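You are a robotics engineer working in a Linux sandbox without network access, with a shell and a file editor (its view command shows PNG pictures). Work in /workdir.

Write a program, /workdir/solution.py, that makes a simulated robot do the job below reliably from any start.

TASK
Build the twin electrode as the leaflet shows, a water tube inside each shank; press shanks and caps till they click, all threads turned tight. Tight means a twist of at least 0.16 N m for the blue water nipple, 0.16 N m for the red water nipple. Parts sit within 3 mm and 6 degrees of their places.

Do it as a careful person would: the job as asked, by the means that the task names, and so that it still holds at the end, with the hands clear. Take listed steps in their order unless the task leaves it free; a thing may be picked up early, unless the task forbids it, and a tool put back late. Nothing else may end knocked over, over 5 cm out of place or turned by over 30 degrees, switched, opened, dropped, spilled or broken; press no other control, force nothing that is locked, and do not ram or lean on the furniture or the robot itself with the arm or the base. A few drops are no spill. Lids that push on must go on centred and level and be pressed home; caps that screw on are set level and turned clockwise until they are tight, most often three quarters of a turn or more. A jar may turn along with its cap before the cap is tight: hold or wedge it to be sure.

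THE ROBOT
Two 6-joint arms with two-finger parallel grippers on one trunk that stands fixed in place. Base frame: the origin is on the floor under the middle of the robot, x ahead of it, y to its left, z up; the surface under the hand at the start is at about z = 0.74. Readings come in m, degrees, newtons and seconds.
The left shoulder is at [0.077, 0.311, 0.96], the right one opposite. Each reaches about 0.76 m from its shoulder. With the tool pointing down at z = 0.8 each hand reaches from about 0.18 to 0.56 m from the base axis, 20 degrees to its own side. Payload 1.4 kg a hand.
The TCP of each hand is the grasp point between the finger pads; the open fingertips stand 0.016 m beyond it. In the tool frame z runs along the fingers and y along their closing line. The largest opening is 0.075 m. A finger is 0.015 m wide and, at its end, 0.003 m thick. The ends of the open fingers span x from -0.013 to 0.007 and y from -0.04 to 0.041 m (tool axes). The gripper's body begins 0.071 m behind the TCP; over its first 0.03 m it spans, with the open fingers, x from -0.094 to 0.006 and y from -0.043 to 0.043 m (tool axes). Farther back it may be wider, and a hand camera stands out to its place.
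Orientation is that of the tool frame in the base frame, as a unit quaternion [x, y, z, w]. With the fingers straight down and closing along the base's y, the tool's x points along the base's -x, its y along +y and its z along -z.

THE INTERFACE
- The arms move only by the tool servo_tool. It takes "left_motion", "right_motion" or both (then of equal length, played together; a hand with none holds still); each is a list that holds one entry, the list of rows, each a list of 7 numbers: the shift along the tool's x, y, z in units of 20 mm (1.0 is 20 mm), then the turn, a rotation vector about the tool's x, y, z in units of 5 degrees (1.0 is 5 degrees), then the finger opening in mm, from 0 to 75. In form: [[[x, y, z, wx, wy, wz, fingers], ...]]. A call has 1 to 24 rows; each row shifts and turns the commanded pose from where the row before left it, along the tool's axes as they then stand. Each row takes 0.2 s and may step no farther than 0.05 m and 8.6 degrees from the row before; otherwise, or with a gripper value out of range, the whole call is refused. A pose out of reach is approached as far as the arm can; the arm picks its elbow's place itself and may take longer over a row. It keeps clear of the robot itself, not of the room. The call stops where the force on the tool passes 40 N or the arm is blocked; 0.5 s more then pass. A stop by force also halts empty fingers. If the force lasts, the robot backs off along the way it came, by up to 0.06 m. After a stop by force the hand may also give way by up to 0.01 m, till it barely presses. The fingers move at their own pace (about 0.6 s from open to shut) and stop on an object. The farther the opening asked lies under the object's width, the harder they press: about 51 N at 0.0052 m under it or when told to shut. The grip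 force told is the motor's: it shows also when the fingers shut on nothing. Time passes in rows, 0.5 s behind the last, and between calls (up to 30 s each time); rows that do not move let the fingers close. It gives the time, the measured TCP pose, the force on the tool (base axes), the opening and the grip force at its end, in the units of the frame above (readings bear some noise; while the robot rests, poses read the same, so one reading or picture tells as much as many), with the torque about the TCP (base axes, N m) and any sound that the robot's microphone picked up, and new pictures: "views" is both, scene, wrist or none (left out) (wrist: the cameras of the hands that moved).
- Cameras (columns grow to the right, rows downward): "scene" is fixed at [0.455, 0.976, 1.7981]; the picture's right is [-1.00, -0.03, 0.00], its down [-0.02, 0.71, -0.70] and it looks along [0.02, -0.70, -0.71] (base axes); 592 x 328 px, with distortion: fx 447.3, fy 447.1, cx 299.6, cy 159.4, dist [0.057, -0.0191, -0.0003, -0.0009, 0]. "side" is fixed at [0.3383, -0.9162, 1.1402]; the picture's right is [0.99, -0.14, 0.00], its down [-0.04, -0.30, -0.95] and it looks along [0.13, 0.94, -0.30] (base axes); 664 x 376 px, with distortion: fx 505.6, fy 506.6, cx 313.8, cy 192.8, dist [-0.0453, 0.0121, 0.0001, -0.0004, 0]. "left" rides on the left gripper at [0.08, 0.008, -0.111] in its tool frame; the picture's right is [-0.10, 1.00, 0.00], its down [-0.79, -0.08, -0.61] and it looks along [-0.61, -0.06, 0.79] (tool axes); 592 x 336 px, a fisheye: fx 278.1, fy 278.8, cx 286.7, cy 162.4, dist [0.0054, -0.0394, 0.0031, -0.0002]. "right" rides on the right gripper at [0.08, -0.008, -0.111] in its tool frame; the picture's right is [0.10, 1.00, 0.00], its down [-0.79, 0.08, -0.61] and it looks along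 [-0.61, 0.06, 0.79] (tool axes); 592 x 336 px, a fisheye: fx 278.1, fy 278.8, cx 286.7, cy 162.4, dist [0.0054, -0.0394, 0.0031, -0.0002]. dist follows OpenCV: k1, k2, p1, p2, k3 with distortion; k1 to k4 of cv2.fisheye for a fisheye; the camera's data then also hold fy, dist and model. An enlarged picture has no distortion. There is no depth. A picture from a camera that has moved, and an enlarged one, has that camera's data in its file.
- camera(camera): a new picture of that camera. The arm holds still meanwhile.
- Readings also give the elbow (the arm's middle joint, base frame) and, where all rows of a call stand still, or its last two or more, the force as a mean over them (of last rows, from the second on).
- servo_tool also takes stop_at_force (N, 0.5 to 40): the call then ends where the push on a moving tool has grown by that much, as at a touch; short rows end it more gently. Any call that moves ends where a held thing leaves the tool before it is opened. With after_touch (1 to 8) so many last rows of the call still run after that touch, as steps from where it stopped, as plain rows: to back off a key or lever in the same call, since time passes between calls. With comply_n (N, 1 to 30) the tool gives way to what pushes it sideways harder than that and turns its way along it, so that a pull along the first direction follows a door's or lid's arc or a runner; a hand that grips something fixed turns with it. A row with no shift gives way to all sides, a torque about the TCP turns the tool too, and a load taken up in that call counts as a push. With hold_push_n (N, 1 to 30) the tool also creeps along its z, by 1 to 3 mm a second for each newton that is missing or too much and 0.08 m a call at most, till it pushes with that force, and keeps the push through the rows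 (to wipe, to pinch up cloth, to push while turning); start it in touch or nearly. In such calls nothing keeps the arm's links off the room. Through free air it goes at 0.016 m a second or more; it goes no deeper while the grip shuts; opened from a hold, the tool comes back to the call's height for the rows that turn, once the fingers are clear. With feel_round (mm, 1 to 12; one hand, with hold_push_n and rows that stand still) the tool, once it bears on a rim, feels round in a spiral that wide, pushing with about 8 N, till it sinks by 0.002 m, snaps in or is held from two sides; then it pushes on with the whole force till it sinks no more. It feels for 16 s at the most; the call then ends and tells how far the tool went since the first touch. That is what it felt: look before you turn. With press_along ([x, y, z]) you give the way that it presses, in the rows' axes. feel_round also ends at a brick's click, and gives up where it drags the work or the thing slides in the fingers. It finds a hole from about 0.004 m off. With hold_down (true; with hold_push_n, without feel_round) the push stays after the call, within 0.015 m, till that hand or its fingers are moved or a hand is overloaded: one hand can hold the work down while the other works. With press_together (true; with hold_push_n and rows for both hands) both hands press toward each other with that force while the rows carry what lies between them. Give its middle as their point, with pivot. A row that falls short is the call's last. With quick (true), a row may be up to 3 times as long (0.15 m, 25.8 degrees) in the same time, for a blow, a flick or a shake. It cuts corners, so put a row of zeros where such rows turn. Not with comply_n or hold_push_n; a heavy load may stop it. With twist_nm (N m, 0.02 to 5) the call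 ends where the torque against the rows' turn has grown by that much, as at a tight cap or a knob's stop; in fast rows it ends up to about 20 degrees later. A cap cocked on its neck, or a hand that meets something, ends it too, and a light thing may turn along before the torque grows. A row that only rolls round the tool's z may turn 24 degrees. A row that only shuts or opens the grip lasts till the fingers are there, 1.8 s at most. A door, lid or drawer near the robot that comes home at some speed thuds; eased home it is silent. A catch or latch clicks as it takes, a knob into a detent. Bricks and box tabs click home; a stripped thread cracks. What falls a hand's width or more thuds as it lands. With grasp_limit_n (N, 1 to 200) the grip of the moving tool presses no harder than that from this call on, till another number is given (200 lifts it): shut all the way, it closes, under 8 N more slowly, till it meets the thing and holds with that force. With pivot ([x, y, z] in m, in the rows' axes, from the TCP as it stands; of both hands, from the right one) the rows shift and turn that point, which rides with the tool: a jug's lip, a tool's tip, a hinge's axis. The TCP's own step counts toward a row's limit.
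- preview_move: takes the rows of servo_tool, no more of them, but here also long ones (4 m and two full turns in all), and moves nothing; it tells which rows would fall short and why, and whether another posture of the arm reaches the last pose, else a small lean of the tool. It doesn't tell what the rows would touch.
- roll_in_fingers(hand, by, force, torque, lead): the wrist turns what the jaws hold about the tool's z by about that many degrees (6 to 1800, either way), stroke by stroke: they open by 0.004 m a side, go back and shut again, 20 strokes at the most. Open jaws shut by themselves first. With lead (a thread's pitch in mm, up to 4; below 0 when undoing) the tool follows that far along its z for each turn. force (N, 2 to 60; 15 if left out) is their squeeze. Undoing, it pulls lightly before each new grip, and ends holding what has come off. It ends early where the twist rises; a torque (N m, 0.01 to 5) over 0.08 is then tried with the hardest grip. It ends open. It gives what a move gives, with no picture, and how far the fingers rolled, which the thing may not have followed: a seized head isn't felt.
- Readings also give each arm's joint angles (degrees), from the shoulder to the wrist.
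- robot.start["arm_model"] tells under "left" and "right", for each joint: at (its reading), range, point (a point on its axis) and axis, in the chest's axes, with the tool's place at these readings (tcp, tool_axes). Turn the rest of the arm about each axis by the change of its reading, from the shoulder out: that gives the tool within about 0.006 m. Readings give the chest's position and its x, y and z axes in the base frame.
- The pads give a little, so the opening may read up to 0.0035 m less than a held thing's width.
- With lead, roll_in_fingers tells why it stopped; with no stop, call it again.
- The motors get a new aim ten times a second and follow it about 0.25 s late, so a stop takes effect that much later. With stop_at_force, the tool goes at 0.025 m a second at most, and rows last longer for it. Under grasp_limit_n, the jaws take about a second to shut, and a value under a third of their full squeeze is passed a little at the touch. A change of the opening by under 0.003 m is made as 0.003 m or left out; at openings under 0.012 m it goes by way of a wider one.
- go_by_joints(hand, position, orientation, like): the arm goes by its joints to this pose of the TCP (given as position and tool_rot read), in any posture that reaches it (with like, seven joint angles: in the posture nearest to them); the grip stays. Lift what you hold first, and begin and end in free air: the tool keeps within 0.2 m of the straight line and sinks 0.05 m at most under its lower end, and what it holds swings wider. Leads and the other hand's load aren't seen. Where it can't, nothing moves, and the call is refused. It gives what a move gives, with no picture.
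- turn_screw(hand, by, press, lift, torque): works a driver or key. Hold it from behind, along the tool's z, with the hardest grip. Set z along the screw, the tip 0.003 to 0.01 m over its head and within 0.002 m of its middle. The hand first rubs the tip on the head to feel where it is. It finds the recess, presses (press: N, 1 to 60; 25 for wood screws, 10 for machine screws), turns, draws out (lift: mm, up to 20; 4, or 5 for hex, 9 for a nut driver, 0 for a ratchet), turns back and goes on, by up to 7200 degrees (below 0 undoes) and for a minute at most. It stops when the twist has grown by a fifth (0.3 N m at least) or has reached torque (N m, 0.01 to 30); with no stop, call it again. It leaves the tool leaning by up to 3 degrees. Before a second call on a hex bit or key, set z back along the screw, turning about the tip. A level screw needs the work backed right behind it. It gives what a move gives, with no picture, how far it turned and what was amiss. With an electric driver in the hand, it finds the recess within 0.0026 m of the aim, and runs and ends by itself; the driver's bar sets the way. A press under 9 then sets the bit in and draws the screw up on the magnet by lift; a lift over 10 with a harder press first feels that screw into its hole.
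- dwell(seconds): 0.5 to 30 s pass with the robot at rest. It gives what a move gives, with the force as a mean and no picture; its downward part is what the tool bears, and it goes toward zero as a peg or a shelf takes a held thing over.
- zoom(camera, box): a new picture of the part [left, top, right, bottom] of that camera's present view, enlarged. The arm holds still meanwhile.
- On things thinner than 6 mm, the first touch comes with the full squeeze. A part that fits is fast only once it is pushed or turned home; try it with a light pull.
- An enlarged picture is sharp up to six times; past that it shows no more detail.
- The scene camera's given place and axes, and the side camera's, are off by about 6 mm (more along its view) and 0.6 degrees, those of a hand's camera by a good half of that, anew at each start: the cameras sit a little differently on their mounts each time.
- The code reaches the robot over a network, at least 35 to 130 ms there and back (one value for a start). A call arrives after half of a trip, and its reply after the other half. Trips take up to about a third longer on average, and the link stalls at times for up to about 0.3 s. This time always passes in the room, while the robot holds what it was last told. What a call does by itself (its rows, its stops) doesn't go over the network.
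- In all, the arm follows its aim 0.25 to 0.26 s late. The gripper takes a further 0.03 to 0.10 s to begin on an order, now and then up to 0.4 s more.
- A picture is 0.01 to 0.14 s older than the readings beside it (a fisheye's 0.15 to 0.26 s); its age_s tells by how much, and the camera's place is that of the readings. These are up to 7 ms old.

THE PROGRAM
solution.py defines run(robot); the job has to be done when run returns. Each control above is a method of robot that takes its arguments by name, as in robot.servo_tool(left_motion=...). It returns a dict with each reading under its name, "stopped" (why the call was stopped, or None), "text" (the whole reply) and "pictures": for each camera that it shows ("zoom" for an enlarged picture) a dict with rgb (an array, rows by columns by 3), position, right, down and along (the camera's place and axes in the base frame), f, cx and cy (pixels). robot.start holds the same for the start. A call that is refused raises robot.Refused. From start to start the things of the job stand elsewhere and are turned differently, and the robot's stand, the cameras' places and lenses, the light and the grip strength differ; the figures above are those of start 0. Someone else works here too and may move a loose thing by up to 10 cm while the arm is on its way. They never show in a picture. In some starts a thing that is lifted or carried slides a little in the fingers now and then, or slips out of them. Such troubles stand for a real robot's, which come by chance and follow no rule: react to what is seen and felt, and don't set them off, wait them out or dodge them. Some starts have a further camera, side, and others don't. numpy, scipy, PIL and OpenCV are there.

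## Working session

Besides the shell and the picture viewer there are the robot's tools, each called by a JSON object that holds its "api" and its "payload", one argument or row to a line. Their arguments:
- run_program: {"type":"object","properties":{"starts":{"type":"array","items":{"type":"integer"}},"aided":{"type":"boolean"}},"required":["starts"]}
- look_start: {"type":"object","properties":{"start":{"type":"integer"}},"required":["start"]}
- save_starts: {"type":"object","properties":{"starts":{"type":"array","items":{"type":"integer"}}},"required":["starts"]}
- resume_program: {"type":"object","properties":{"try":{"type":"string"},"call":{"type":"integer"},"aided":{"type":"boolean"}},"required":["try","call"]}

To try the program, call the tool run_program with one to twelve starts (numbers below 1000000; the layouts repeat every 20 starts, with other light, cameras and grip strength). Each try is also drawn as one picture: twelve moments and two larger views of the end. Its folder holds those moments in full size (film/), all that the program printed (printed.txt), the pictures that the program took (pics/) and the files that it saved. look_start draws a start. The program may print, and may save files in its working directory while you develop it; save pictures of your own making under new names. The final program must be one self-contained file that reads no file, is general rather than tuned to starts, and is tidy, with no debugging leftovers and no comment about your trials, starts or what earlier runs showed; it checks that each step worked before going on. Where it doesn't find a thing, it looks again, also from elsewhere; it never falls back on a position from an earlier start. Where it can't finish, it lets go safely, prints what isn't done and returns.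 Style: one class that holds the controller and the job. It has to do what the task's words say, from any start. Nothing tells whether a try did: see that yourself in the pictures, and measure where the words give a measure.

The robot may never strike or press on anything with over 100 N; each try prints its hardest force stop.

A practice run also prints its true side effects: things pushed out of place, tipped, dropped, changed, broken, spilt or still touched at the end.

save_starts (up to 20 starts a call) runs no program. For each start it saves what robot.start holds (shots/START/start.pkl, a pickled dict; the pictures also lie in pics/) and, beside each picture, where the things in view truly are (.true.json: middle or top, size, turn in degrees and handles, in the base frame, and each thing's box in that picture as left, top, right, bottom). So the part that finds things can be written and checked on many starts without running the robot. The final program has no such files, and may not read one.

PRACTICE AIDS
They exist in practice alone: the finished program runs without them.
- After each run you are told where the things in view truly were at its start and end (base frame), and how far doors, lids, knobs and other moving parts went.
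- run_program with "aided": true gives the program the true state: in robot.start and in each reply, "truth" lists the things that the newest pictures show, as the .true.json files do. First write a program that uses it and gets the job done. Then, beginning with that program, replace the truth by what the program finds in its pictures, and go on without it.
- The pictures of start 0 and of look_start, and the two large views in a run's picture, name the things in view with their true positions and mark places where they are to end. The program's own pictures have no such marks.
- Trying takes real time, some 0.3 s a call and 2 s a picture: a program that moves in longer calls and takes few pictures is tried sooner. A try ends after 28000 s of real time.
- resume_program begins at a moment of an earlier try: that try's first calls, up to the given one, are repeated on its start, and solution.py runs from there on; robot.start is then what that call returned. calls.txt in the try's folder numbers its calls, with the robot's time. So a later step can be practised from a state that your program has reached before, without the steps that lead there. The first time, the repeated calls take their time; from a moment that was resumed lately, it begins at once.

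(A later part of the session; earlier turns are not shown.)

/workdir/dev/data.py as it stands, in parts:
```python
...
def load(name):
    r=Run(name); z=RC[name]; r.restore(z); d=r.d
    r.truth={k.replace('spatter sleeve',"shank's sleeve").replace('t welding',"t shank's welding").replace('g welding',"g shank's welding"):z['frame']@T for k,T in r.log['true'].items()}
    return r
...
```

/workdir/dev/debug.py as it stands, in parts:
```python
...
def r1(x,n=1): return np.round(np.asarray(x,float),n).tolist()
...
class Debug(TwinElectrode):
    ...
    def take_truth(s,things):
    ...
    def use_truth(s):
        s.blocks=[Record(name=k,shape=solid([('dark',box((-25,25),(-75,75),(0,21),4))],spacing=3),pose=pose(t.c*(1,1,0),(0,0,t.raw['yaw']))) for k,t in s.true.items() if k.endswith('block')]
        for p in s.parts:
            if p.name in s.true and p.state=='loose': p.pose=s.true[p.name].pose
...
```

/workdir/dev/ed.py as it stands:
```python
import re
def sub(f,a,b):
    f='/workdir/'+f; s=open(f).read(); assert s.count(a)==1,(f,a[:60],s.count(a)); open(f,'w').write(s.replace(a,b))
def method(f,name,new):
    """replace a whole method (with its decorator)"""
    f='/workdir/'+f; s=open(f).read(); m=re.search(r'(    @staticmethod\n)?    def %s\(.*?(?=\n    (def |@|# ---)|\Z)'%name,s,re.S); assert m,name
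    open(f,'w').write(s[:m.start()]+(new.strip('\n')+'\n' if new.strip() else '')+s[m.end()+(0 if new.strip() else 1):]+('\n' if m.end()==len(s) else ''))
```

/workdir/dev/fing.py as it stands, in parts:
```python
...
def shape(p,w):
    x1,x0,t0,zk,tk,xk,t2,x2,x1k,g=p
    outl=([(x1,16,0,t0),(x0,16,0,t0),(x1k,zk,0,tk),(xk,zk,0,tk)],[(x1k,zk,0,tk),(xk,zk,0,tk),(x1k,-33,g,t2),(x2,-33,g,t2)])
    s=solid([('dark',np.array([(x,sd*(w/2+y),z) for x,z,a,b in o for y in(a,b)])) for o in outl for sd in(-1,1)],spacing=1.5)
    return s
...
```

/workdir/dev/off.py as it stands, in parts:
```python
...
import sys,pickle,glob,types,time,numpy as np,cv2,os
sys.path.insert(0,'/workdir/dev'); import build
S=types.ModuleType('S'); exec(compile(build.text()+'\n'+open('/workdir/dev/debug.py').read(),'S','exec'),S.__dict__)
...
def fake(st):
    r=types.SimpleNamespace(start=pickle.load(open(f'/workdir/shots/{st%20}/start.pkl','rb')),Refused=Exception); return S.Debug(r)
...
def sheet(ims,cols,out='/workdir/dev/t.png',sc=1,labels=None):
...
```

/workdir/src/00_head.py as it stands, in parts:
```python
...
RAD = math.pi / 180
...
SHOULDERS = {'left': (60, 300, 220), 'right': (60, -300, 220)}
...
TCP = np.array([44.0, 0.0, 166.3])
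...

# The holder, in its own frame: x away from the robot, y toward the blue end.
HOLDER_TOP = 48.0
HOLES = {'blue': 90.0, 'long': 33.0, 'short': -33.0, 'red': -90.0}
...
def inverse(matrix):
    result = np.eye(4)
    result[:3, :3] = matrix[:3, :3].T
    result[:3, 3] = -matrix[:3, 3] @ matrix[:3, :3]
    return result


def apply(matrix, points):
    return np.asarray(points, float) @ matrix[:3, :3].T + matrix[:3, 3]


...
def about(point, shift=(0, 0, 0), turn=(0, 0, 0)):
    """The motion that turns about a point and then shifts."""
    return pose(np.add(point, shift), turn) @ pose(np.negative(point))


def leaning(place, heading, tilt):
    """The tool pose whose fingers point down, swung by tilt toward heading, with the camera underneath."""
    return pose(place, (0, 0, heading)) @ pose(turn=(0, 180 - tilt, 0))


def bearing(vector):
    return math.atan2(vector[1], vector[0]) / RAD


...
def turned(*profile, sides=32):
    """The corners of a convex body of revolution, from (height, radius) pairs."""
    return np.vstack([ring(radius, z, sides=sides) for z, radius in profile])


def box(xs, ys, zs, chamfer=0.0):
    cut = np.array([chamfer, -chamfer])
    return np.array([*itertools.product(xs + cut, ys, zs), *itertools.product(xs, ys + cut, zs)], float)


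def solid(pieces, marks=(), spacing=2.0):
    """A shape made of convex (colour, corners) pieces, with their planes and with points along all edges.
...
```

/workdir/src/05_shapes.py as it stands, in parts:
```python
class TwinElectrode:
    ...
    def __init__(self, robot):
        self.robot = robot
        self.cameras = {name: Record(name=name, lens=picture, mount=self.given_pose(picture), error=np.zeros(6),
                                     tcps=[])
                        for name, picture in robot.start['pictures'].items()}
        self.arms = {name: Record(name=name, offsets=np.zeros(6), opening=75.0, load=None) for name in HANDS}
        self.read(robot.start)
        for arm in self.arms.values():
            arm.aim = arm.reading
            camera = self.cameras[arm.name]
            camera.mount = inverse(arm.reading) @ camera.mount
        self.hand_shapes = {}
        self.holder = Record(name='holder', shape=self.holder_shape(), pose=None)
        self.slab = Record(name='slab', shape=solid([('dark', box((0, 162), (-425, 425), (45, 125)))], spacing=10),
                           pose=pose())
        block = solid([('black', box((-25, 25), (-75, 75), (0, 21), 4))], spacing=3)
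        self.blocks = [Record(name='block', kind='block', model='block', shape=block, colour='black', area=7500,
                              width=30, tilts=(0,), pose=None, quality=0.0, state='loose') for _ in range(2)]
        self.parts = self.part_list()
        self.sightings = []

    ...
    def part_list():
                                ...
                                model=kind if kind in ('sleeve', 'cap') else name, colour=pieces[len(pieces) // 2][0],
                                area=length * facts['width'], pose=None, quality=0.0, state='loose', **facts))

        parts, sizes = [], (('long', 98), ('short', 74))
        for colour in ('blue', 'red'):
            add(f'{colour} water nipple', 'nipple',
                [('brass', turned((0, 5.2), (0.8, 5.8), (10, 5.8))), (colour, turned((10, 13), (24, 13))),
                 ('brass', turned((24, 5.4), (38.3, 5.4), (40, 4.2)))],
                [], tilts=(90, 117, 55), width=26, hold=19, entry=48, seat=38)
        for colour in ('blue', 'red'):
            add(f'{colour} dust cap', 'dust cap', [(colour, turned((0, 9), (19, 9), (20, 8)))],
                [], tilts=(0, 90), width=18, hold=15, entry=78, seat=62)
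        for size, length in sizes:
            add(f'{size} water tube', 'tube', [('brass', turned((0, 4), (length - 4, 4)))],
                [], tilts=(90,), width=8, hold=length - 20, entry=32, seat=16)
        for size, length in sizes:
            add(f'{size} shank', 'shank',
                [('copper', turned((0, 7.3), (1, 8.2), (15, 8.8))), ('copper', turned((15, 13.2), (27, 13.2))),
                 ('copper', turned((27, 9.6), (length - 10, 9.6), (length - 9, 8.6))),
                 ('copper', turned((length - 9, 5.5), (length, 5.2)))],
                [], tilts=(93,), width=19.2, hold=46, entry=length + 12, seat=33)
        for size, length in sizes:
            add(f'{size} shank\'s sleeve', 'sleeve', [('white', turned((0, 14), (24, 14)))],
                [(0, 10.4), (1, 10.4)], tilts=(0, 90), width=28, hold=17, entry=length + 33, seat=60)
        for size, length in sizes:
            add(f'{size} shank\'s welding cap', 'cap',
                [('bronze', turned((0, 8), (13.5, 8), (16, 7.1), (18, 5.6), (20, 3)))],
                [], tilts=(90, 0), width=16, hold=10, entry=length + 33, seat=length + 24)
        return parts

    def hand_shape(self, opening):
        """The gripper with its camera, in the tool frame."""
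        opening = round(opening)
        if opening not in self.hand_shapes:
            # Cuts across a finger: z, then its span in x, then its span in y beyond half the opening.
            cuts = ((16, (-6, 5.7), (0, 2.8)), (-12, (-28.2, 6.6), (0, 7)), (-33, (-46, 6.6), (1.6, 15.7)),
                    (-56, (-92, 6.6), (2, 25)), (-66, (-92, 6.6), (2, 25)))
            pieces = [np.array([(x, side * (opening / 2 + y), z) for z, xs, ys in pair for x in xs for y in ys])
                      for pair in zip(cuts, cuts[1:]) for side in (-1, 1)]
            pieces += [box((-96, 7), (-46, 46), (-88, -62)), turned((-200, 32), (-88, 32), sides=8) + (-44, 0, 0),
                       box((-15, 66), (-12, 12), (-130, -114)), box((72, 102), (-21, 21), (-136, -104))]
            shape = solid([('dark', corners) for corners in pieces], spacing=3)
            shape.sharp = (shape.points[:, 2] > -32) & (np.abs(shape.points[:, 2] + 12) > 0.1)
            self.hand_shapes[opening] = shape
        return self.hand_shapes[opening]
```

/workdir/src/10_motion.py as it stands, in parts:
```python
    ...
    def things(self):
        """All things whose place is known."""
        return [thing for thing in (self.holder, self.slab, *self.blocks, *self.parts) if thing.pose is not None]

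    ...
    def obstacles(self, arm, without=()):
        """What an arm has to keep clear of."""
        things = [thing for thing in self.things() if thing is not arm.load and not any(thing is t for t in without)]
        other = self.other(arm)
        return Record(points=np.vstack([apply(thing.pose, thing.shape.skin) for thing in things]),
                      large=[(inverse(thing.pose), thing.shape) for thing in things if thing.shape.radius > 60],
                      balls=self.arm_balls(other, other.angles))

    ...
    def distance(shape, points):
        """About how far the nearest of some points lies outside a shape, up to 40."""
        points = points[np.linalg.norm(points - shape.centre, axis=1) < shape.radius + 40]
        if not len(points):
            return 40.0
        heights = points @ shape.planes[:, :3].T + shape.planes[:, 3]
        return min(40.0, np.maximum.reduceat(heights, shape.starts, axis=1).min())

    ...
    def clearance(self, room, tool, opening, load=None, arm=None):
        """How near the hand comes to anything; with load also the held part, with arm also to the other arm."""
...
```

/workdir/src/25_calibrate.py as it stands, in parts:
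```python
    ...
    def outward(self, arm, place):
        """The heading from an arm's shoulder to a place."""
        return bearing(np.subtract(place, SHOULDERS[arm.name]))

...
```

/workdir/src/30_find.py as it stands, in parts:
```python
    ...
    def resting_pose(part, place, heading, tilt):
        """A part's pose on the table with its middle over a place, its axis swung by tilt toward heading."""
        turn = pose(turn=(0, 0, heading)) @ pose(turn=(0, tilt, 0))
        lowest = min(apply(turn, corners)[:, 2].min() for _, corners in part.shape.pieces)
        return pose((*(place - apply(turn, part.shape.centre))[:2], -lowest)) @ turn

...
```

```bash
cd /workdir
python3 - <<'E'
import sys; sys.path.insert(0,'/workdir/dev')
from ed import *
sub('src/05_shapes.py',"""        self.slab = Record(name='slab', shape=solid([('dark', box((0, 162), (-425, 425), (45, 125)))], spacing=10),
                           pose=pose())
""","""        trunk = [('dark', box((0, 162), (-425, 425), (45, 125))), ('dark', box((0, 112), (-355, 355), (125, 400)))]
        self.trunk = Record(name='trunk', shape=solid(trunk, spacing=10), pose=pose())
""")
sub('src/10_motion.py','self.slab','self.trunk'); sub('src/30_find.py','self.slab','self.trunk')
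sub('src/05_shapes.py',"width=26, hold=19,","width=26, hold=19, depth=10,")
sub('src/05_shapes.py',"width=18, hold=15,","width=18, hold=14, depth=8,")
sub('src/05_shapes.py',"width=8, hold=length - 20,","width=8, hold=length - 20, depth=4,")
sub('src/05_shapes.py',"width=19.2, hold=46,","width=19.2, hold=46, depth=6,")
sub('src/05_shapes.py',"width=28, hold=17,","width=28, hold=16, depth=8,")
sub('src/05_shapes.py',"width=16, hold=10,","width=16, hold=10, depth=10,")
sub('src/05_shapes.py',"""[box((-96, 7), (-46, 46), (-88, -62)), turned((-200, 32), (-88, 32), sides=8) + (-44, 0, 0),
                       box((-15, 66), (-12, 12), (-130, -114)), box((72, 102), (-21, 21), (-136, -104))]""",
"""[box((-100, 9), (-49, 49), (-90, -58)), turned((-200, 36), (-88, 36), sides=8) + (-44, 0, 0),
                       box((-15, 66), (-14, 14), (-132, -112)), box((70, 106), (-24, 24), (-140, -102))]""")
E
cat > src/40_plan.py <<'E'

    # ------------------------------------------------------------------ choosing grips

    def upright(self, part, height):
        """A part's pose over its hole, with its lower end at a height."""
        return self.holder.pose @ pose((0, HOLES[part.hole], height))

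    def strain(self, arm, *tools):
        """A cost that rises as the joints near their ends at any of some poses."""
        slack = min(self.slack(arm, tool) for tool in tools)
        return 20 / (slack + 1) if slack > 3 else math.inf

    def crowding(self, room, tool, opening):
        """A cost that rises as the open hand, coming along its axis to a pose, nears an obstacle."""
        gap = self.clearance(room, tool, opening)
        if gap > 1:
            gap = min(gap + 2, *(self.clearance(room, tool @ pose((0, 0, -back)), opening) for back in (15, 35)))
        return 4 / gap if gap > 1 else math.inf

    def holds(self, arm, part, place, tilts, rolls=range(0, 360, 15)):
        """The ways in which an arm reaches a part at a pose, by the tool's angle to the part's axis and round it."""
        tips = np.array([(x, y, 16) for x in (-6, 6) for y in (-part.width / 2 - 5, part.width / 2 + 5)])
        for tilt, roll in itertools.product(tilts, rolls):
            tool = place @ leaning((0, 0, part.hold), roll, tilt)
            if tool[2, 2] < -0.5 or place[2, 3] > 30:
                depth = max(part.depth, (1.5 - apply(tool, tips)[:, 2].min()) / max(-tool[2, 2], 0.1))
                tool = tool @ pose((0, 0, -depth))
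                cost = self.strain(arm, tool, tool @ pose((0, 0, -35)), pose((0, 0, 25)) @ tool)
                if depth < 16.5 and cost < math.inf:
                    yield Record(arm=arm, tool=tool, tilt=tilt, depth=depth, in_hand=inverse(tool) @ place,
                                 cost=cost + 0.3 * (depth - part.depth) + 3 * abs(tool[2, 1]))

    def fit_in(self, room, part, hold):
        """Gives a hold the widest opening that the surroundings allow. Returns its whole cost."""
        cost, hold.opening = min((self.crowding(room, hold.tool, part.width + play) + penalty, part.width + play)
                                 for play, penalty in ((18, 0), (11, 0.8), (6, 2.5)))
        return hold.cost + cost

    def setting(self, arm, part, in_hand, room):
        """The best way to set in a part that is held like this: its cost and the part's turn about its axis."""
        options = []
        for turn in range(0, 360, 10):
            tools = [self.upright(part, height) @ pose(turn=(0, 0, turn)) @ inverse(in_hand)
                     for height in (part.seat, (part.seat + part.entry) / 2, part.entry + 15)]
            options.append((self.strain(arm, *tools, tools[0] @ pose((0, 0, -35))), turn, tools))
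        best = math.inf, None
        for cost, turn, tools in sorted(options, key=lambda option: option[0]):
            if cost < best[0]:
                lowest = tools[1] if part.kind == 'nipple' else tools[0]
                cost += max(self.crowding(room, tool, part.width + 10) for tool in (lowest, *tools[1:]))
                best = min(best, (cost, turn), key=lambda option: option[0])
        return best

    def direct(self, part, place, settings):
        """The best hold of a part at a pose with which it can also be set in; settings keeps the costs of that."""
        best = Record(total=math.inf)
        for arm in self.arms.values():
            room = self.obstacles(arm, [part])
            holds = list(self.holds(arm, part, place, TILTS))
            for hold in holds:
                if (arm.name, hold.tilt) not in settings:
                    settings[arm.name, hold.tilt] = self.setting(arm, part, hold.in_hand, room)[0]
                hold.cost += settings[arm.name, hold.tilt] + ((hold.tilt - 18) / 50) ** 2
            for hold in sorted(holds, key=lambda hold: hold.cost):
                if hold.cost < best.total:
                    hold.total = self.fit_in(room, part, hold)
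                    best = min(best, hold, key=lambda hold: hold.total)
        return best
E
python3 - <<'E'
import sys; sys.path.insert(0,'/workdir/dev')
from ed import *
sub('src/00_head.py',"""# The holder, in its own frame""","""TILTS = (-58, -50, -42, -34, -20, -10, 0, 10, 18, 26, 34, 42, 50, 57, 63, 70, 80, 90)      # of a grip, to a part's axis

# The holder, in its own frame""")
E
cat > dev/lay.py <<'E'
from off import *
import json
HOLD={}
def layout(st):
    d=fake(st); seen={}
    for f in glob.glob(f'/workdir/shots/{st}/pics/*.true.json'):
        j=json.load(open(f)); d.take_truth(j if isinstance(j,list) else j.get('things'))
    return d
if __name__=='__main__':
    for st in range(20):
        d=layout(st); print(st,len(d.true),[k for k in d.true if 'hold' in k or 'leaf' in k],[p.name for p in d.parts if p.name not in d.true])
E
cd dev; python3 lay.py; ls; cat recal.py | head -30; cat holder0.py
```

```text
0 13 [] []
1 14 [] []
2 14 [] []
3 14 [] []
4 14 [] []
5 14 [] []
6 14 [] []
7 14 [] []
8 13 [] []
9 14 [] []
10 14 [] []
11 14 [] []
12 14 [] []
13 14 [] []
14 14 [] []
15 14 [] []
16 14 [] []
17 14 [] []
18 14 [] []
19 14 [] []
bad.pkl
base_exp.py
build.py
cal1.py
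cal2.py
cal3.py
cal3f.py
cal_0.pkl
cal_1.pkl
cal_12.pkl
cal_9.pkl
col.pkl
col.py
common.py
data.py
debug.py
det.py
ed.py
fing.pkl
fing.py
fric.py
fric2.py
gauge.py
gauge2.pkl
gauge2.py
hand.py
hgeo.py
hgeo2.py
hgeo3.py
holder0.py
holders.pkl
kin0.py
lay.py
off.py
pgeo.py
recal.pkl
recal.py
sheet.py
sheet_scene0.png
sheet_scene1.png
sheet_side0.png
sheet_side1.png
t.png
t2.png
tail_data.py
tail_fine.py
tile.py
vis1.py
"""recalibrate the data runs with fingers, find truth->robot transform, cache"""
from off import *
from scipy.optimize import least_squares
RUNS=['007_start0','007_start2']+['008_start%d'%k for k in(21,24,25,26,29,30,33,34,35,38)]
OB=pickle.load(open('gauge2.pkl','rb')); out={}
for name in RUNS:
    r=Run(name); d=r.d; d.sightings=r.log['state']['sightings']
    for i,m in enumerate(r.metas):
        if m['tag']=='cal': d.sight_fingers(r.view(i,True))
    d.calibrate(); z=d.state()
    O=[o for o in OB[name] if o[6]>.72]; G=[]
    for c,a,f,cen,P,px,q,n in O:
        v=Record(pose=d.camera_pose(c,d.tool_at(d.arms[c],a+d.arms[c].offsets)),f=f,centre=cen); G.append((P,d.on_level(v,px,P[2])))
    G=np.array(G); s=least_squares(lambda x:(apply(pose((x[0],x[1],0),(0,0,x[2])),G[:,0])-G[:,1])[:,:2].ravel(),np.zeros(3),loss='soft_l1'); x=s.x
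    z['frame']=pose((x[0],x[1],0),(0,0,x[2])); out[name]=z
    print(name,[len(d.cameras[h].tcps) for h in HANDS],[np.ptp(d.cameras[h].tcps,axis=0).round(1) for h in HANDS if d.cameras[h].tcps],'frame',x,'res',np.median(np.abs(s.fun)).round(1),'holder true',apply(inverse(z['frame']),d.holder.pose[:3,3]),(turn_of(d.holder.pose)[2]-x[2]).round(1))
pickle.dump(out,open('recal.pkl','wb'))
ims=[]
for name in RUNS[2:]:
    r=Run(name); I=[i for i,m in enumerate(r.metas) if m['tag']=='scene']; ims+=[r.view(I[k]).rgb[:,:,::-1] for k in ((2,5) if len(ims)%4 else (1,6))]
sheet(ims,4,sc=.8)
from common import *
H={}
ims=[]
for s in range(20):
    p=start(s)['pictures']['scene']
    im,X,Y=ortho(p,0.77,res=0.002)
    f=im.astype(float); r,g,b=f[...,0],f[...,1],f[...,2]
    m=((r>1.45*g)&(g>0.95*b)&(r>70)).astype(np.uint8)
    m=cv2.morphologyEx(m,cv2.MORPH_CLOSE,np.ones((5,5)));m=cv2.morphologyEx(m,cv2.MORPH_OPEN,np.ones((13,13)))
    n,l,st,c=cv2.connectedComponentsWithStats(m); k=1+np.argmax(st[1:,4])
    P=np.stack([X[l==k],Y[l==k]],1); c=P.mean(0); w,v=np.linalg.eigh(np.cov(P.T)); d=v[:,1]*np.sign(v[1,1])
    print(s,c,round(np.degrees(np.arctan2(d[1],d[0]))),np.sqrt(12*w), [round(np.linalg.norm(c+d*k*0.048-np.array([0.06,y])),3) for k,y in((1.5,.3),(.5,.3),(-.5,.3),(-1.5,.3),(1.5,-.3),(.5,-.3),(-.5,-.3),(-1.5,-.3))])
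    H[s]=(c,d)
pickle.dump(H,open('dev/holders.pkl','wb'))
```

```bash
cd /workdir && cat >> src/40_plan.py <<'E'

    def free_spots(self, part):
        """Places before the holder where a part can lie in any direction."""
        room = self.obstacles(self.arms['left'], [part])
        spots = apply(self.holder.pose, list(itertools.product(range(-220, -79, 28), range(-330, 331, 30), [0])))
        gaps = np.linalg.norm(spots[:, None, :2] - room.points[:, :2], axis=2).min(axis=1) - part.length / 2
        return [(spot, 12 / (gap - 15)) for spot, gap in zip(spots, gaps) if gap > 22 and spot[0] > 200]

    def by_stages(self, part, settings):
        """A hold with which a part can be laid down anew, nearer and turned so that it can then be set in."""
        rooms = {name: self.obstacles(arm, [part]) for name, arm in self.arms.items()}
        holds = [hold for arm in self.arms.values() for hold in self.holds(arm, part, part.pose, (*TILTS, -70, -80))]
        for hold in holds:
            hold.total = self.fit_in(rooms[hold.arm.name], part, hold)
        holds = sorted((hold for hold in holds if hold.total < math.inf), key=lambda hold: hold.total)
        chosen = {(hold.arm.name, hold.tilt > 0): hold for hold in reversed(holds)}.values()
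        middle, options = apply(part.pose, part.shape.centre) * (1, 1, 0), []
        for (spot, cost), turn in itertools.product(self.free_spots(part), range(0, 360, 30)):
            move = about(middle, spot - middle, (0, 0, turn))
            cost += np.linalg.norm(spot - middle) / 250
            place = self.resting_pose(part, spot, bearing((move @ part.pose)[:3, 2]), self.usual_tilt(part))
            onward = min((hold.cost for arm in self.arms.values() for tilt in (18, 57)
                          if settings.get((arm.name, tilt), math.inf) < math.inf
                          for hold in self.holds(arm, part, place, [tilt], [0])), default=math.inf)
            options += [(cost + onward + hold.total + self.strain(hold.arm, move @ hold.tool), hold, place)
                        for hold in chosen if onward < math.inf]
        best = Record(total=math.inf)
        for cost, hold, place in sorted(options, key=lambda option: option[0])[:60]:
            if cost < best.total:
                turn = bearing(place[:3, 2]) - bearing(part.pose[:3, 2])
                move = about(middle, apply(place, part.shape.centre) * (1, 1, 0) - middle, (0, 0, turn))
                cost += self.crowding(rooms[hold.arm.name], move @ hold.tool, part.width + 10)
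                if cost < best.total and self.direct(part, place, settings).total < 14:
                    best = Record(**{**vars(hold), 'total': cost, 'stage': place})
        return best

    @staticmethod
    def usual_tilt(part):
        return part.tilts[0]
E
cat > dev/lay.py <<'E'
from off import *
import json
HP=pickle.load(open('/workdir/dev/holders.pkl','rb'))
def layout(st):
    d=fake(st)
    for f in glob.glob(f'/workdir/shots/{st}/pics/*.true.json'):
        j=json.load(open(f)); d.take_truth(j if isinstance(j,list) else j.get('things'))
    d.use_truth(); c=HP[st][0]*1000
    d.holder.pose=pose((373,442,0),(0,0,45)) if st==2 else pose((530,round(c[1]/50)*50,0))
    return d
def plan(st):
    d=layout(st); out=[]; t0=time.time()
    for p in d.parts:
        se={}; h=d.direct(p,p.pose,se); txt='%s%d:%.0f'%(h.arm.name[0],h.tilt,h.total) if h.total<99 else '-'
        if h.total>12:
            g=d.by_stages(p,se); txt+='/S%s%d:%.0f'%(g.arm.name[0],g.tilt,g.total) if g.total<99 else '/NONE(r%.0f)'%min(np.linalg.norm((p.pose[:3,3]-s)[:2]) for s in SHOULDERS.values())
        out.append(txt); p.pose=d.upright(p,p.seat); p.state='home'
    return '%2d y%4d %s  %.0fs'%(st,d.holder.pose[1,3],' '.join(out),time.time()-t0)
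if __name__=='__main__':
    import multiprocessing as mp
    for l in mp.Pool(2).imap(plan,range(20)): print(l,flush=True)
    P=np.array([apply(inverse(d.holder.pose),t.c) for d in map(layout,range(20)) for t in d.true.values()]); print(P.min(0),P.max(0))
E
cd dev; export OMP_NUM_THREADS=1 OPENBLAS_NUM_THREADS=1; time python3 lay.py
```

```text
 0 y   0 l63:3 r-50:4 l34:2 r26:2 l34:1 r42:1 l-50:5 r-58:7 l34:2 r34:2 l57:9 r-42:6  12s
 1 y 100 l-42:4 r-50:5 l34:2 r34:2 l26:1 l34:1 -/NONE(r599) -/NONE(r638) l34:2 r42:2 l90:13/NONE(r602) r-58:9  11s
 2 y 442 l57:5 l-58:11 l0:3 l18:2 l26:1 l26:1 -/NONE(r411) -/NONE(r572) l18:2 l18:2 l63:5 l-50:5  15s
 3 y 150 r70:10 l63:3 l18:2 l26:2 l34:1 r50:2 -/NONE(r578) r57:4 l26:3 r50:2 -/NONE(r544) r90:12  12s
 4 y 100 -/NONE(r544) r-42:4 l34:3 r34:2 l34:1 r42:2 -/NONE(r478) r57:4 l34:2 l34:2 l90:14/NONE(r628) l70:5  12s
 5 y-100 l63:5 -/Sr-70:11 l42:2 r18:2 l42:1 r34:1 r70:12 -/NONE(r301) r34:2 r26:2 l-58:8 -/NONE(r596)  13s
 6 y   0 -/NONE(r390) r-42:4 l42:2 r26:2 l34:1 r34:1 l70:11 -/NONE(r518) -/NONE(r666) r34:2 l70:5 r-50:6  10s
 7 y  50 l57:3 -/NONE(r608) l26:2 r34:2 l34:1 r42:1 -/NONE(r685) -/NONE(r407) l34:2 l34:2 l-58:6 r90:13/NONE(r588)  11s
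 8 y 150 -/NONE(r402) l-42:4 l34:2 l34:2 l34:1 r50:2 -/NONE(r494) -/NONE(r679) l26:2 r50:2 l70:5 l-42:6  11s
 9 y  50 r57:3 r-50:5 l34:2 r34:2 l34:1 r34:1 l70:6 r-58:8 l34:2 l34:2 l90:14/NONE(r551) r90:12  12s
10 y  50 l57:3 -/Sr-70:9 l34:2 r34:2 l34:1 r42:1 l63:3 l-50:6 l34:2 l34:2 -/NONE(r685) r70:5  13s
11 y 100 -/NONE(r470) r57:7 l50:3 l34:2 l34:1 r42:2 l70:5 -/NONE(r622) l26:2 l42:2 l80:5 r57:4  12s
12 y  50 l-50:4 l57:3 l42:2 l42:3 l34:1 r34:1 l70:5 -/NONE(r648) l34:2 r42:2 l70:5 r57:4  12s
13 y-100 l42:2 r-42:4 -/NONE(r695) r26:2 l42:1 r26:1 l57:4 -/NONE(r555) r34:2 r26:2 -/NONE(r717) r80:8  13s
14 y -50 -/NONE(r496) r-42:4 l34:2 r26:2 l34:1 r34:1 l57:4 -/NONE(r740) r42:2 r34:2 l-42:6 r80:5  13s
15 y  50 -/NONE(r390) r-58:6 l42:2 r34:2 l34:1 r34:2 -/NONE(r524) -/NONE(r659) l42:2 l34:2 l90:8 l57:4  11s
16 y   0 -/NONE(r402) r-42:4 l34:2 r26:2 l34:1 r34:1 l-58:6 -/NONE(r598) l42:2 r34:2 l-50:6 r57:4  12s
17 y 150 l57:7 -/Sr-70:9 l18:2 l34:2 l34:1 r42:2 -/NONE(r536) r57:4 l26:2 l50:2 l70:9 r90:7  12s
18 y   0 -/NONE(r606) l63:5 l34:2 r34:2 l34:1 r34:1 l-58:6 -/NONE(r487) l34:2 r34:2 -/NONE(r540) r-42:6  14s
19 y 100 -/NONE(r419) l-50:5 l34:2 r42:2 l34:1 r42:2 l70:10 -/NONE(r480) l26:2 l34:2 l90:7 -/NONE(r551)  12s
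[-256. -446.    8.] [232. 497.  51.]
real	2m7.123s
user	4m4.416s
sys	0m0.866s
```

```bash
cd /workdir/dev && export OMP_NUM_THREADS=1 OPENBLAS_NUM_THREADS=1; cat > t1.py <<'E'
from lay import *
for st,k in ((1,6),(4,0),(6,0),(8,0),(7,6),(13,2),(14,7),(5,7)):
    d=layout(st); p=d.parts[k]
    for q in d.parts[:k]: q.pose=d.upright(q,q.seat); q.state='home'
    se={}; d.direct(p,p.pose,se)
    holds=[h for arm in d.arms.values() for h in d.holds(arm,p,p.pose,(*TILTS,-70,-80))]
    ok=[h for h in holds if d.fit_in(d.obstacles(h.arm,[p]),p,h)<99]
    print(st,p.name,r1(p.pose[:3,3],0),'axis %.0f'%bearing(p.pose[:3,2]),'out',[round(d.outward(a,p.pose[:3,3])) for a in d.arms.values()],'holds',len(holds),len(ok),sorted({(h.arm.name[0],h.tilt) for h in ok}),'spots',len(d.free_spots(p)),{a[0]+str(t):round(c,1) for (a,t),c in se.items() if c<99})
E
python3 t1.py
```

```text
1 long shank [586.0, 14.0, 14.0] axis 94 out [-29, 31] holds 28 0 [] spots 59 {'l-58': np.float64(1.6), 'l-50': np.float64(1.3), 'l-42': np.float64(1.9), 'l-34': np.float64(2.0), 'l34': np.float64(0.8), 'l42': np.float64(0.7), 'l50': np.float64(0.7), 'l57': np.float64(0.8), 'l63': np.float64(0.9), 'l70': np.float64(0.9)}
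4 blue water nipple [603.0, 265.0, 13.0] axis 15 out [-4, 46] holds 0 0 [] spots 87 {}
6 blue water nipple [447.0, 350.0, 13.0] axis 16 out [7, 59] holds 8 8 [('l', 80), ('l', 90)] spots 80 {}
8 blue water nipple [440.0, 431.0, 13.0] axis -24 out [19, 63] holds 10 0 [] spots 89 {'l63': np.float64(1.0)}
7 long shank [711.0, 88.0, 14.0] axis -124 out [-18, 31] holds 2 0 [] spots 61 {}
13 blue dust cap [735.0, 135.0, 0.0] axis 0 out [-14, 33] holds 4 0 [] spots 83 {'l57': np.float64(1.0)}
14 short shank [798.0, -241.0, 15.0] axis 168 out [-36, 5] holds 1 0 [] spots 52 {'r-42': np.float64(2.0)}
5 short shank [351.0, -375.0, 15.0] axis 148 out [-67, -14] holds 14 6 [('r', -80), ('r', -70)] spots 73 {'r-50': np.float64(3.2)}
```

```bash
cd /workdir && cat > src/40_plan.py <<'E'

    # ------------------------------------------------------------------ choosing grips

    def upright(self, part, height):
        """A part's pose over its hole, with its lower end at a height."""
        return self.holder.pose @ pose((0, HOLES[part.hole], height))

    def strain(self, arm, *tools):
        """A cost that rises as the joints near their ends at any of some poses."""
        cost = 0.0
        for tool in tools:
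            slack = self.slack(arm, tool)
            if slack < 2:
                return math.inf
            cost = max(cost, 20 / (slack + 1))
        return cost

    def crowding(self, room, tool, opening):
        """A cost that rises as the open hand, coming along its axis to a pose, nears an obstacle."""
        gap = self.clearance(room, tool, opening)
        if gap > 1:
            gap = min(gap + 2, *(self.clearance(room, tool @ pose((0, 0, -back)), opening) for back in (15, 35)))
        return 4 / gap if gap > 1 else math.inf

    def hold_at(self, arm, part, place, tool):
        """The hold of a part at a pose by a tool whose TCP is on the part's axis, drawn back to clear the table."""
        lowest = tool[2, 3] + 16 * tool[2, 2] - 6 * abs(tool[2, 0]) - (part.width / 2 + 6) * abs(tool[2, 1])
        depth = max(part.depth, (1.5 - lowest) / max(-tool[2, 2], 0.1))
        tool = tool @ pose((0, 0, -depth))
        cost = self.strain(arm, tool, tool @ pose((0, 0, -35)), pose((0, 0, 25)) @ tool) if depth < 16.5 else math.inf
        return Record(arm=arm, tool=tool, in_hand=inverse(tool) @ place, total=math.inf,
                      cost=cost + 0.3 * (depth - part.depth) + 5 * abs(tool[2, 1]))

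    def square_holds(self, arm, part, place, tilts, rolls=range(0, 360, 15)):
        """The holds that shut squarely on a part, by the tool's angle to the part's axis and round it."""
        for tilt, roll in itertools.product(tilts, rolls):
            tool = place @ leaning((0, 0, part.hold), roll, tilt)
            hold = self.hold_at(arm, part, place, tool) if tool[2, 2] < -0.5 else None
            if hold and hold.cost < math.inf:
                hold.tilt = tilt
                yield hold

    def rough_holds(self, arm, part):
        """The holds that are good enough to shift a part; the fingers may turn it as they shut."""
        axis = part.pose[:3, 2]
        heights = (part.hold, part.length - 14, 8) if part.kind == 'shank' else (part.hold,)
        most = 10 if abs(axis[2]) > 0.9 else 60 if part.length > 60 else 90
        for height, turn, tilt, roll in itertools.product(heights, range(0, 360, 12), (-28, 0, 20, 35, 45, 50, 53),
                                                          (0, -20, 20)):
            tool = leaning(apply(part.pose, (0, 0, height)), bearing(axis) + turn, tilt) @ pose(turn=(0, 0, roll))
            skew = math.asin(min(1.0, abs(tool[:3, 1] @ axis))) / RAD
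            hold = self.hold_at(arm, part, part.pose, tool) if skew <= most else None
            if hold and hold.cost < math.inf:
                hold.cost += min(skew / 15, 4) + 1.5 * (height != part.hold)
                yield hold

    def best_hold(self, part, place, holds):
        """The cheapest of some holds once the surroundings are counted in, with the opening that suits them."""
        rooms = {name: self.obstacles(arm, [part]) for name, arm in self.arms.items()}
        best = Record(total=math.inf)
        for hold in sorted(holds, key=lambda hold: hold.cost):
            if hold.cost + 1 > best.total:
                break
            skin = apply(inverse(hold.tool) @ place, part.shape.skin)
            for opening in np.minimum(part.width + np.array([6, 11, 18, 30, 45]), 75):
                play = min(self.distance(self.hand_shape(opening), skin + (0, 0, back)) for back in (0, 10))
                if play > 2:
                    total = hold.cost + 12 / min(play, 9) + self.crowding(rooms[hold.arm.name], hold.tool, opening)
                    if total < best.total:
                        best, hold.total, hold.opening = hold, total, opening
                    if total == math.inf or play > 8:
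                        break
        return best

    def setting(self, arm, part, in_hand):
        """The best way to set in a part that is held like this: its cost and the part's turn about its axis."""
        room, options = self.obstacles(arm, [part]), []
        for turn in range(0, 360, 10):
            tools = [self.upright(part, height) @ pose(turn=(0, 0, turn)) @ inverse(in_hand)
                     for height in (part.seat, (part.seat + part.entry) / 2, part.entry + 15)]
            options.append((self.strain(arm, *tools, tools[0] @ pose((0, 0, -35))), turn, tools))
        best = math.inf, 0
        for cost, turn, tools in sorted(options, key=lambda option: option[0]):
            if cost < best[0]:
                tools = tools[1:] if part.kind == 'nipple' else tools
                best = min(best, (cost + max(self.crowding(room, tool, part.width + 10) for tool in tools), turn))
        return best

    def useful_holds(self, part, place, known, tilts=TILTS, rolls=range(0, 360, 15)):
        """The holds of a part at a pose with which it can also be set in; known keeps the costs of setting in."""
        holds = [hold for arm in self.arms.values() for hold in self.square_holds(arm, part, place, tilts, rolls)]
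        for hold in holds:
            key = hold.arm.name, hold.tilt
            if key not in known:
                known[key] = self.setting(hold.arm, part, hold.in_hand)[0] + ((hold.tilt - 18) / 50) ** 2
            hold.cost += known[key]
        return [hold for hold in holds if hold.cost < math.inf]

    def free_spots(self, part):
        """Places before the holder where a part can lie in any direction, each with a cost."""
        room = self.obstacles(self.arms['left'], [part])
        spots = apply(self.holder.pose, list(itertools.product(range(-240, -79, 32), range(-360, 361, 40), [0])))
        gaps = np.linalg.norm(spots[:, None, :2] - room.points[:, :2], axis=2).min(axis=1) - part.length / 2
        return [(spot, 20 / (gap - 15)) for spot, gap in zip(spots, gaps) if gap > 20 and spot[0] > 220]

    def better_place(self, part, hold, known):
        """The tool pose at which to lay down a held part so that it can then be taken and set in, or None."""
        arm, middle = hold.arm, apply(part.pose, part.shape.centre) * (1, 1, 0)
        across = np.cross(hold.tool[:3, 1], (0, 0, 1))
        heading = bearing(across * (1 if across @ part.pose[:3, 2] > 0 else -1))
        tilt = 0 if part.pose[2, 2] > 0.9 else max(part.tilts[:1] + (90,))
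        options = []
        for (spot, cost), turn in itertools.product(self.free_spots(part), range(-180, 180, 30)):
            tool = about(middle, spot - middle, (0, 0, turn)) @ hold.tool
            cost += np.linalg.norm(spot - middle) / 250 + self.strain(arm, tool, tool @ pose((0, 0, -35)))
            if cost < math.inf:
                place = self.resting_pose(part, spot, heading + turn, tilt)
                onward = self.useful_holds(part, place, known, (-50, -42, 18, 57, 70), (0, 180))
                options.append((cost + min((option.cost for option in onward), default=20), tool, place))
        room, best, found = self.obstacles(arm, [part]), math.inf, None
        for cost, tool, place in sorted(options, key=lambda option: option[0])[:40]:
            cost += self.crowding(room, tool, hold.opening + 6)
            if cost < best:
                onward = self.best_hold(part, place, self.useful_holds(part, place, known, rolls=(0, 180)))
                cost += min(onward.total - onward.cost, 10) - 2 if onward.total < math.inf else 10
                best, found = (cost, tool) if cost < best else (best, found)
        return found

    def plan(self, part):
        """How to take a part: a hold, whose stage says where to lay it down first if it can't go straight in."""
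        known = {}
        hold = self.best_hold(part, part.pose, self.useful_holds(part, part.pose, known))
        hold.stage = None
        if hold.total > 13:
            rough = self.best_hold(part, part.pose, [hold for arm in self.arms.values()
                                                     for hold in self.rough_holds(arm, part)])
            if rough.total < hold.total - 4:
                rough.stage = self.better_place(part, rough, known)
                hold = hold if rough.stage is None else rough
        return hold
E
python3 - <<'E'
import sys; sys.path.insert(0,'/workdir/dev')
from ed import *
sub('src/05_shapes.py',"box((70, 106), (-24, 24), (-140, -102))","box((72, 101), (-22, 22), (-138, -106))")
sub('src/00_head.py',"42, 50, 57, 63,","42, 48, 53, 57, 63,")
method('dev/lay.py','xx','') if 0 else 0
E
cat > dev/lay.py <<'E'
from off import *
import json
HP=pickle.load(open('/workdir/dev/holders.pkl','rb'))
def layout(st):
    d=fake(st)
    for f in glob.glob(f'/workdir/shots/{st}/pics/*.true.json'):
        j=json.load(open(f)); d.take_truth(j if isinstance(j,list) else j.get('things'))
    d.use_truth(); c=HP[st][0]*1000
    d.holder.pose=pose((373,442,0),(0,0,45)) if st==2 else pose((530,round(c[1]/50)*50,0))
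    return d
def show(d,p,h):
    if h.total>99: return 'NONE(r%.0f)'%min(np.linalg.norm((apply(p.pose,p.shape.centre)-s)[:2]) for s in SHOULDERS.values())
    if h.stage is None: return '%s%d:%.0f'%(h.arm.name[0],h.tilt,h.total)
    return 'S%s%.0f:%.0f'%(h.arm.name[0],np.degrees(np.arcsin(min(1,abs(h.tool[:3,1]@p.pose[:3,2])))),h.total)
def plan(st):
    d=layout(st); out=[]; t0=time.time()
    for p in d.parts:
        h=d.plan(p); txt=show(d,p,h)
        if h.total>99:
            e=layout(st); q=[x for x in e.parts if x.name==p.name][0]; txt+='<'+show(e,q,e.plan(q))+'>'
        out.append(txt); p.pose=d.upright(p,p.seat); p.state='home'
    return '%2d %s  %.0fs'%(st,' '.join(out),time.time()-t0)
if __name__=='__main__':
    import multiprocessing as mp
    for l in mp.Pool(2).imap(plan,[int(a) for a in sys.argv[1:]] or range(20)): print(l,flush=True)
E
cd dev; export OMP_NUM_THREADS=1 OPENBLAS_NUM_THREADS=1; time python3 lay.py
```

```text
 0 l63:5 r-50:6 l34:3 r26:4 l34:3 r42:3 l-50:7 r-42:8 l34:3 r34:3 l57:11 r-42:7  11s
 1 l-42:5 r-42:5 l34:3 r34:4 l26:3 l34:3 NONE(r574)<NONE(r574)> NONE(r663)<NONE(r663)> l34:3 r42:3 Sl24:6 r-58:10  21s
 2 l-50:6 Sl0:3 l0:4 l18:3 l26:2 l26:3 Sl0:6 Sl0:4 l18:3 l18:3 l63:6 l-50:7  22s
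 3 r70:12 l63:4 l18:4 l26:4 l34:2 r48:3 Sl0:3 r57:5 l26:4 r48:4 Sl0:3 r90:12  22s
 4 Sl0:2 r-42:6 l34:4 r34:4 l34:2 r42:3 Sl24:5 r57:6 l34:3 l34:3 Sl36:7 l70:6  25s
 5 l70:6 Sr36:6 l42:4 r18:4 l42:3 r34:3 Sl0:3 Sr0:3 r34:3 r26:3 l-58:10 Sr24:6  30s
 6 Sl0:2 r-42:5 l42:4 r26:4 l34:2 r34:3 l70:13 Sr0:3 NONE(r666)<NONE(r666)> r34:3 l70:6 r-50:8  19s
 7 l53:4 NONE(r597)<NONE(r597)> l26:3 r34:3 l34:2 r42:3 NONE(r673)<NONE(r673)> Sr0:3 l34:3 l34:3 l-58:8 Sr24:6  30s
 8 Sl24:4 r70:5 l34:3 l34:3 l34:2 r48:3 Sl0:5 l-50:11 l26:3 r48:4 l70:6 l-42:7  19s
 9 r57:4 r-50:7 l34:3 r34:3 l34:2 r34:3 l70:7 r-58:9 l34:3 l34:3 Sl0:4 r90:12  22s
10 l53:4 Sr12:4 l34:4 r34:3 l34:2 r34:3 l63:5 l-42:7 l34:3 l34:3 Sl24:6 r70:6  20s
11 NONE(r482)<NONE(r482)> r63:9 l48:4 l34:4 l26:2 r42:3 l70:6 Sr36:9 l26:3 l42:3 l80:7 r57:5  18s
12 l-42:5 l57:4 l42:4 l42:4 l26:3 r34:3 l70:6 NONE(r671)<NONE(r671)> l34:3 r42:3 l70:6 r53:5  14s
13 l42:4 r-42:5 l53:5 r26:4 l42:3 r26:3 l57:5 Sr0:3 r34:3 r26:3 NONE(r715)<NONE(r715)> r80:9  15s
14 Sl0:2 r-42:6 l34:4 r26:3 l34:3 r34:3 l57:5 Sr12:7 r42:3 r34:3 l-42:8 r80:6  20s
15 Sl0:2 r-58:7 l42:4 r34:4 l34:3 r34:3 Sl0:5 Sr0:5 l48:3 l34:3 l90:9 l53:5  20s
16 Sr0:2 r-42:5 l34:3 r26:4 l34:2 r34:3 l-58:7 Sr36:7 l42:3 r34:3 l-50:8 r53:5  20s
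17 l70:6 Sr24:5 l18:4 l34:4 l34:2 r48:3 Sl0:3 r57:5 l26:3 r48:4 l-58:11 r90:7  17s
18 Sl36:5 l63:6 l34:3 r34:3 l34:2 r34:3 l-58:7 Sr0:3 l34:3 r34:3 Sl0:3 r-42:7  23s
19 Sl0:2 l-50:6 l34:3 r42:4 l34:2 r42:3 Sl36:8 Sl0:4 l26:3 l34:3 l90:9 Sr0:4  23s
real	3m33.055s
user	6m50.788s
sys	0m0.767s
```

```bash
cd /workdir/dev && export OMP_NUM_THREADS=1 OPENBLAS_NUM_THREADS=1; cat > t1.py <<'E'
from lay import *
def top(d,c,R=130,px=380):
    im=np.full((px,px,3),(110,150,110),np.uint8); f=lambda P:np.int32(np.c_[px/2-(P[:,1]-c[1])*px/2/R,px/2-(P[:,0]-c[0])*px/2/R])
    col=dict(red=(0,0,255),blue=(255,0,0),brass=(0,200,230),copper=(120,150,230),bronze=(40,120,230),white=(255,255,255),orange=(0,110,255),steel=(170,170,170),dark=(40,40,40))
    ps=[(apply(t.pose,k)[:,2].max(),n,apply(t.pose,k)) for t in d.things() for n,k in t.shape.pieces]
    for z,n,P in sorted(ps,key=lambda x:x[0]): cv2.fillConvexPoly(im,cv2.convexHull(f(P)),col.get(n,(0,0,0)))
    for s in SHOULDERS.values(): cv2.line(im,*map(tuple,f(np.array([c,s])).tolist()),(255,255,0),1)
    return im
if __name__=='__main__':
  ims=[];L=[]
  for st,k in ((1,6),(1,7),(6,8),(7,1),(7,6),(11,0),(12,7),(13,10)):
    d=layout(st); p=d.parts[k]; c=apply(p.pose,p.shape.centre)
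    H=[h for a in d.arms.values() for h in d.rough_holds(a,p)]; b=d.best_hold(p,p.pose,H)
    ims.append(top(d,c)); L.append('%d %s n%d %.0f'%(st,p.name,len(H),b.total)); print(L[-1],r1(c),bearing(p.pose[:3,2]))
  sheet(ims,4,labels=L)
E
python3 t1.py
```

```text
1 long shank n434 inf [583.0, 63.0, 12.0] 94.0
1 short shank n207 inf [660.0, -19.0, 12.0] -23.0
6 long shank's sleeve n34 inf [655.0, -1.0, 12.0] 0.0
7 red water nipple n207 7 [596.0, 38.0, 13.0] -151.0
7 long shank n76 inf [684.0, 47.0, 12.0] -124.0
11 blue water nipple n296 inf [537.0, 231.0, 13.0] 45.0
12 short shank n139 inf [676.0, -35.0, 12.0] -28.0
13 long shank's welding cap n0 inf [728.0, 44.0, 8.0] 80.0
```

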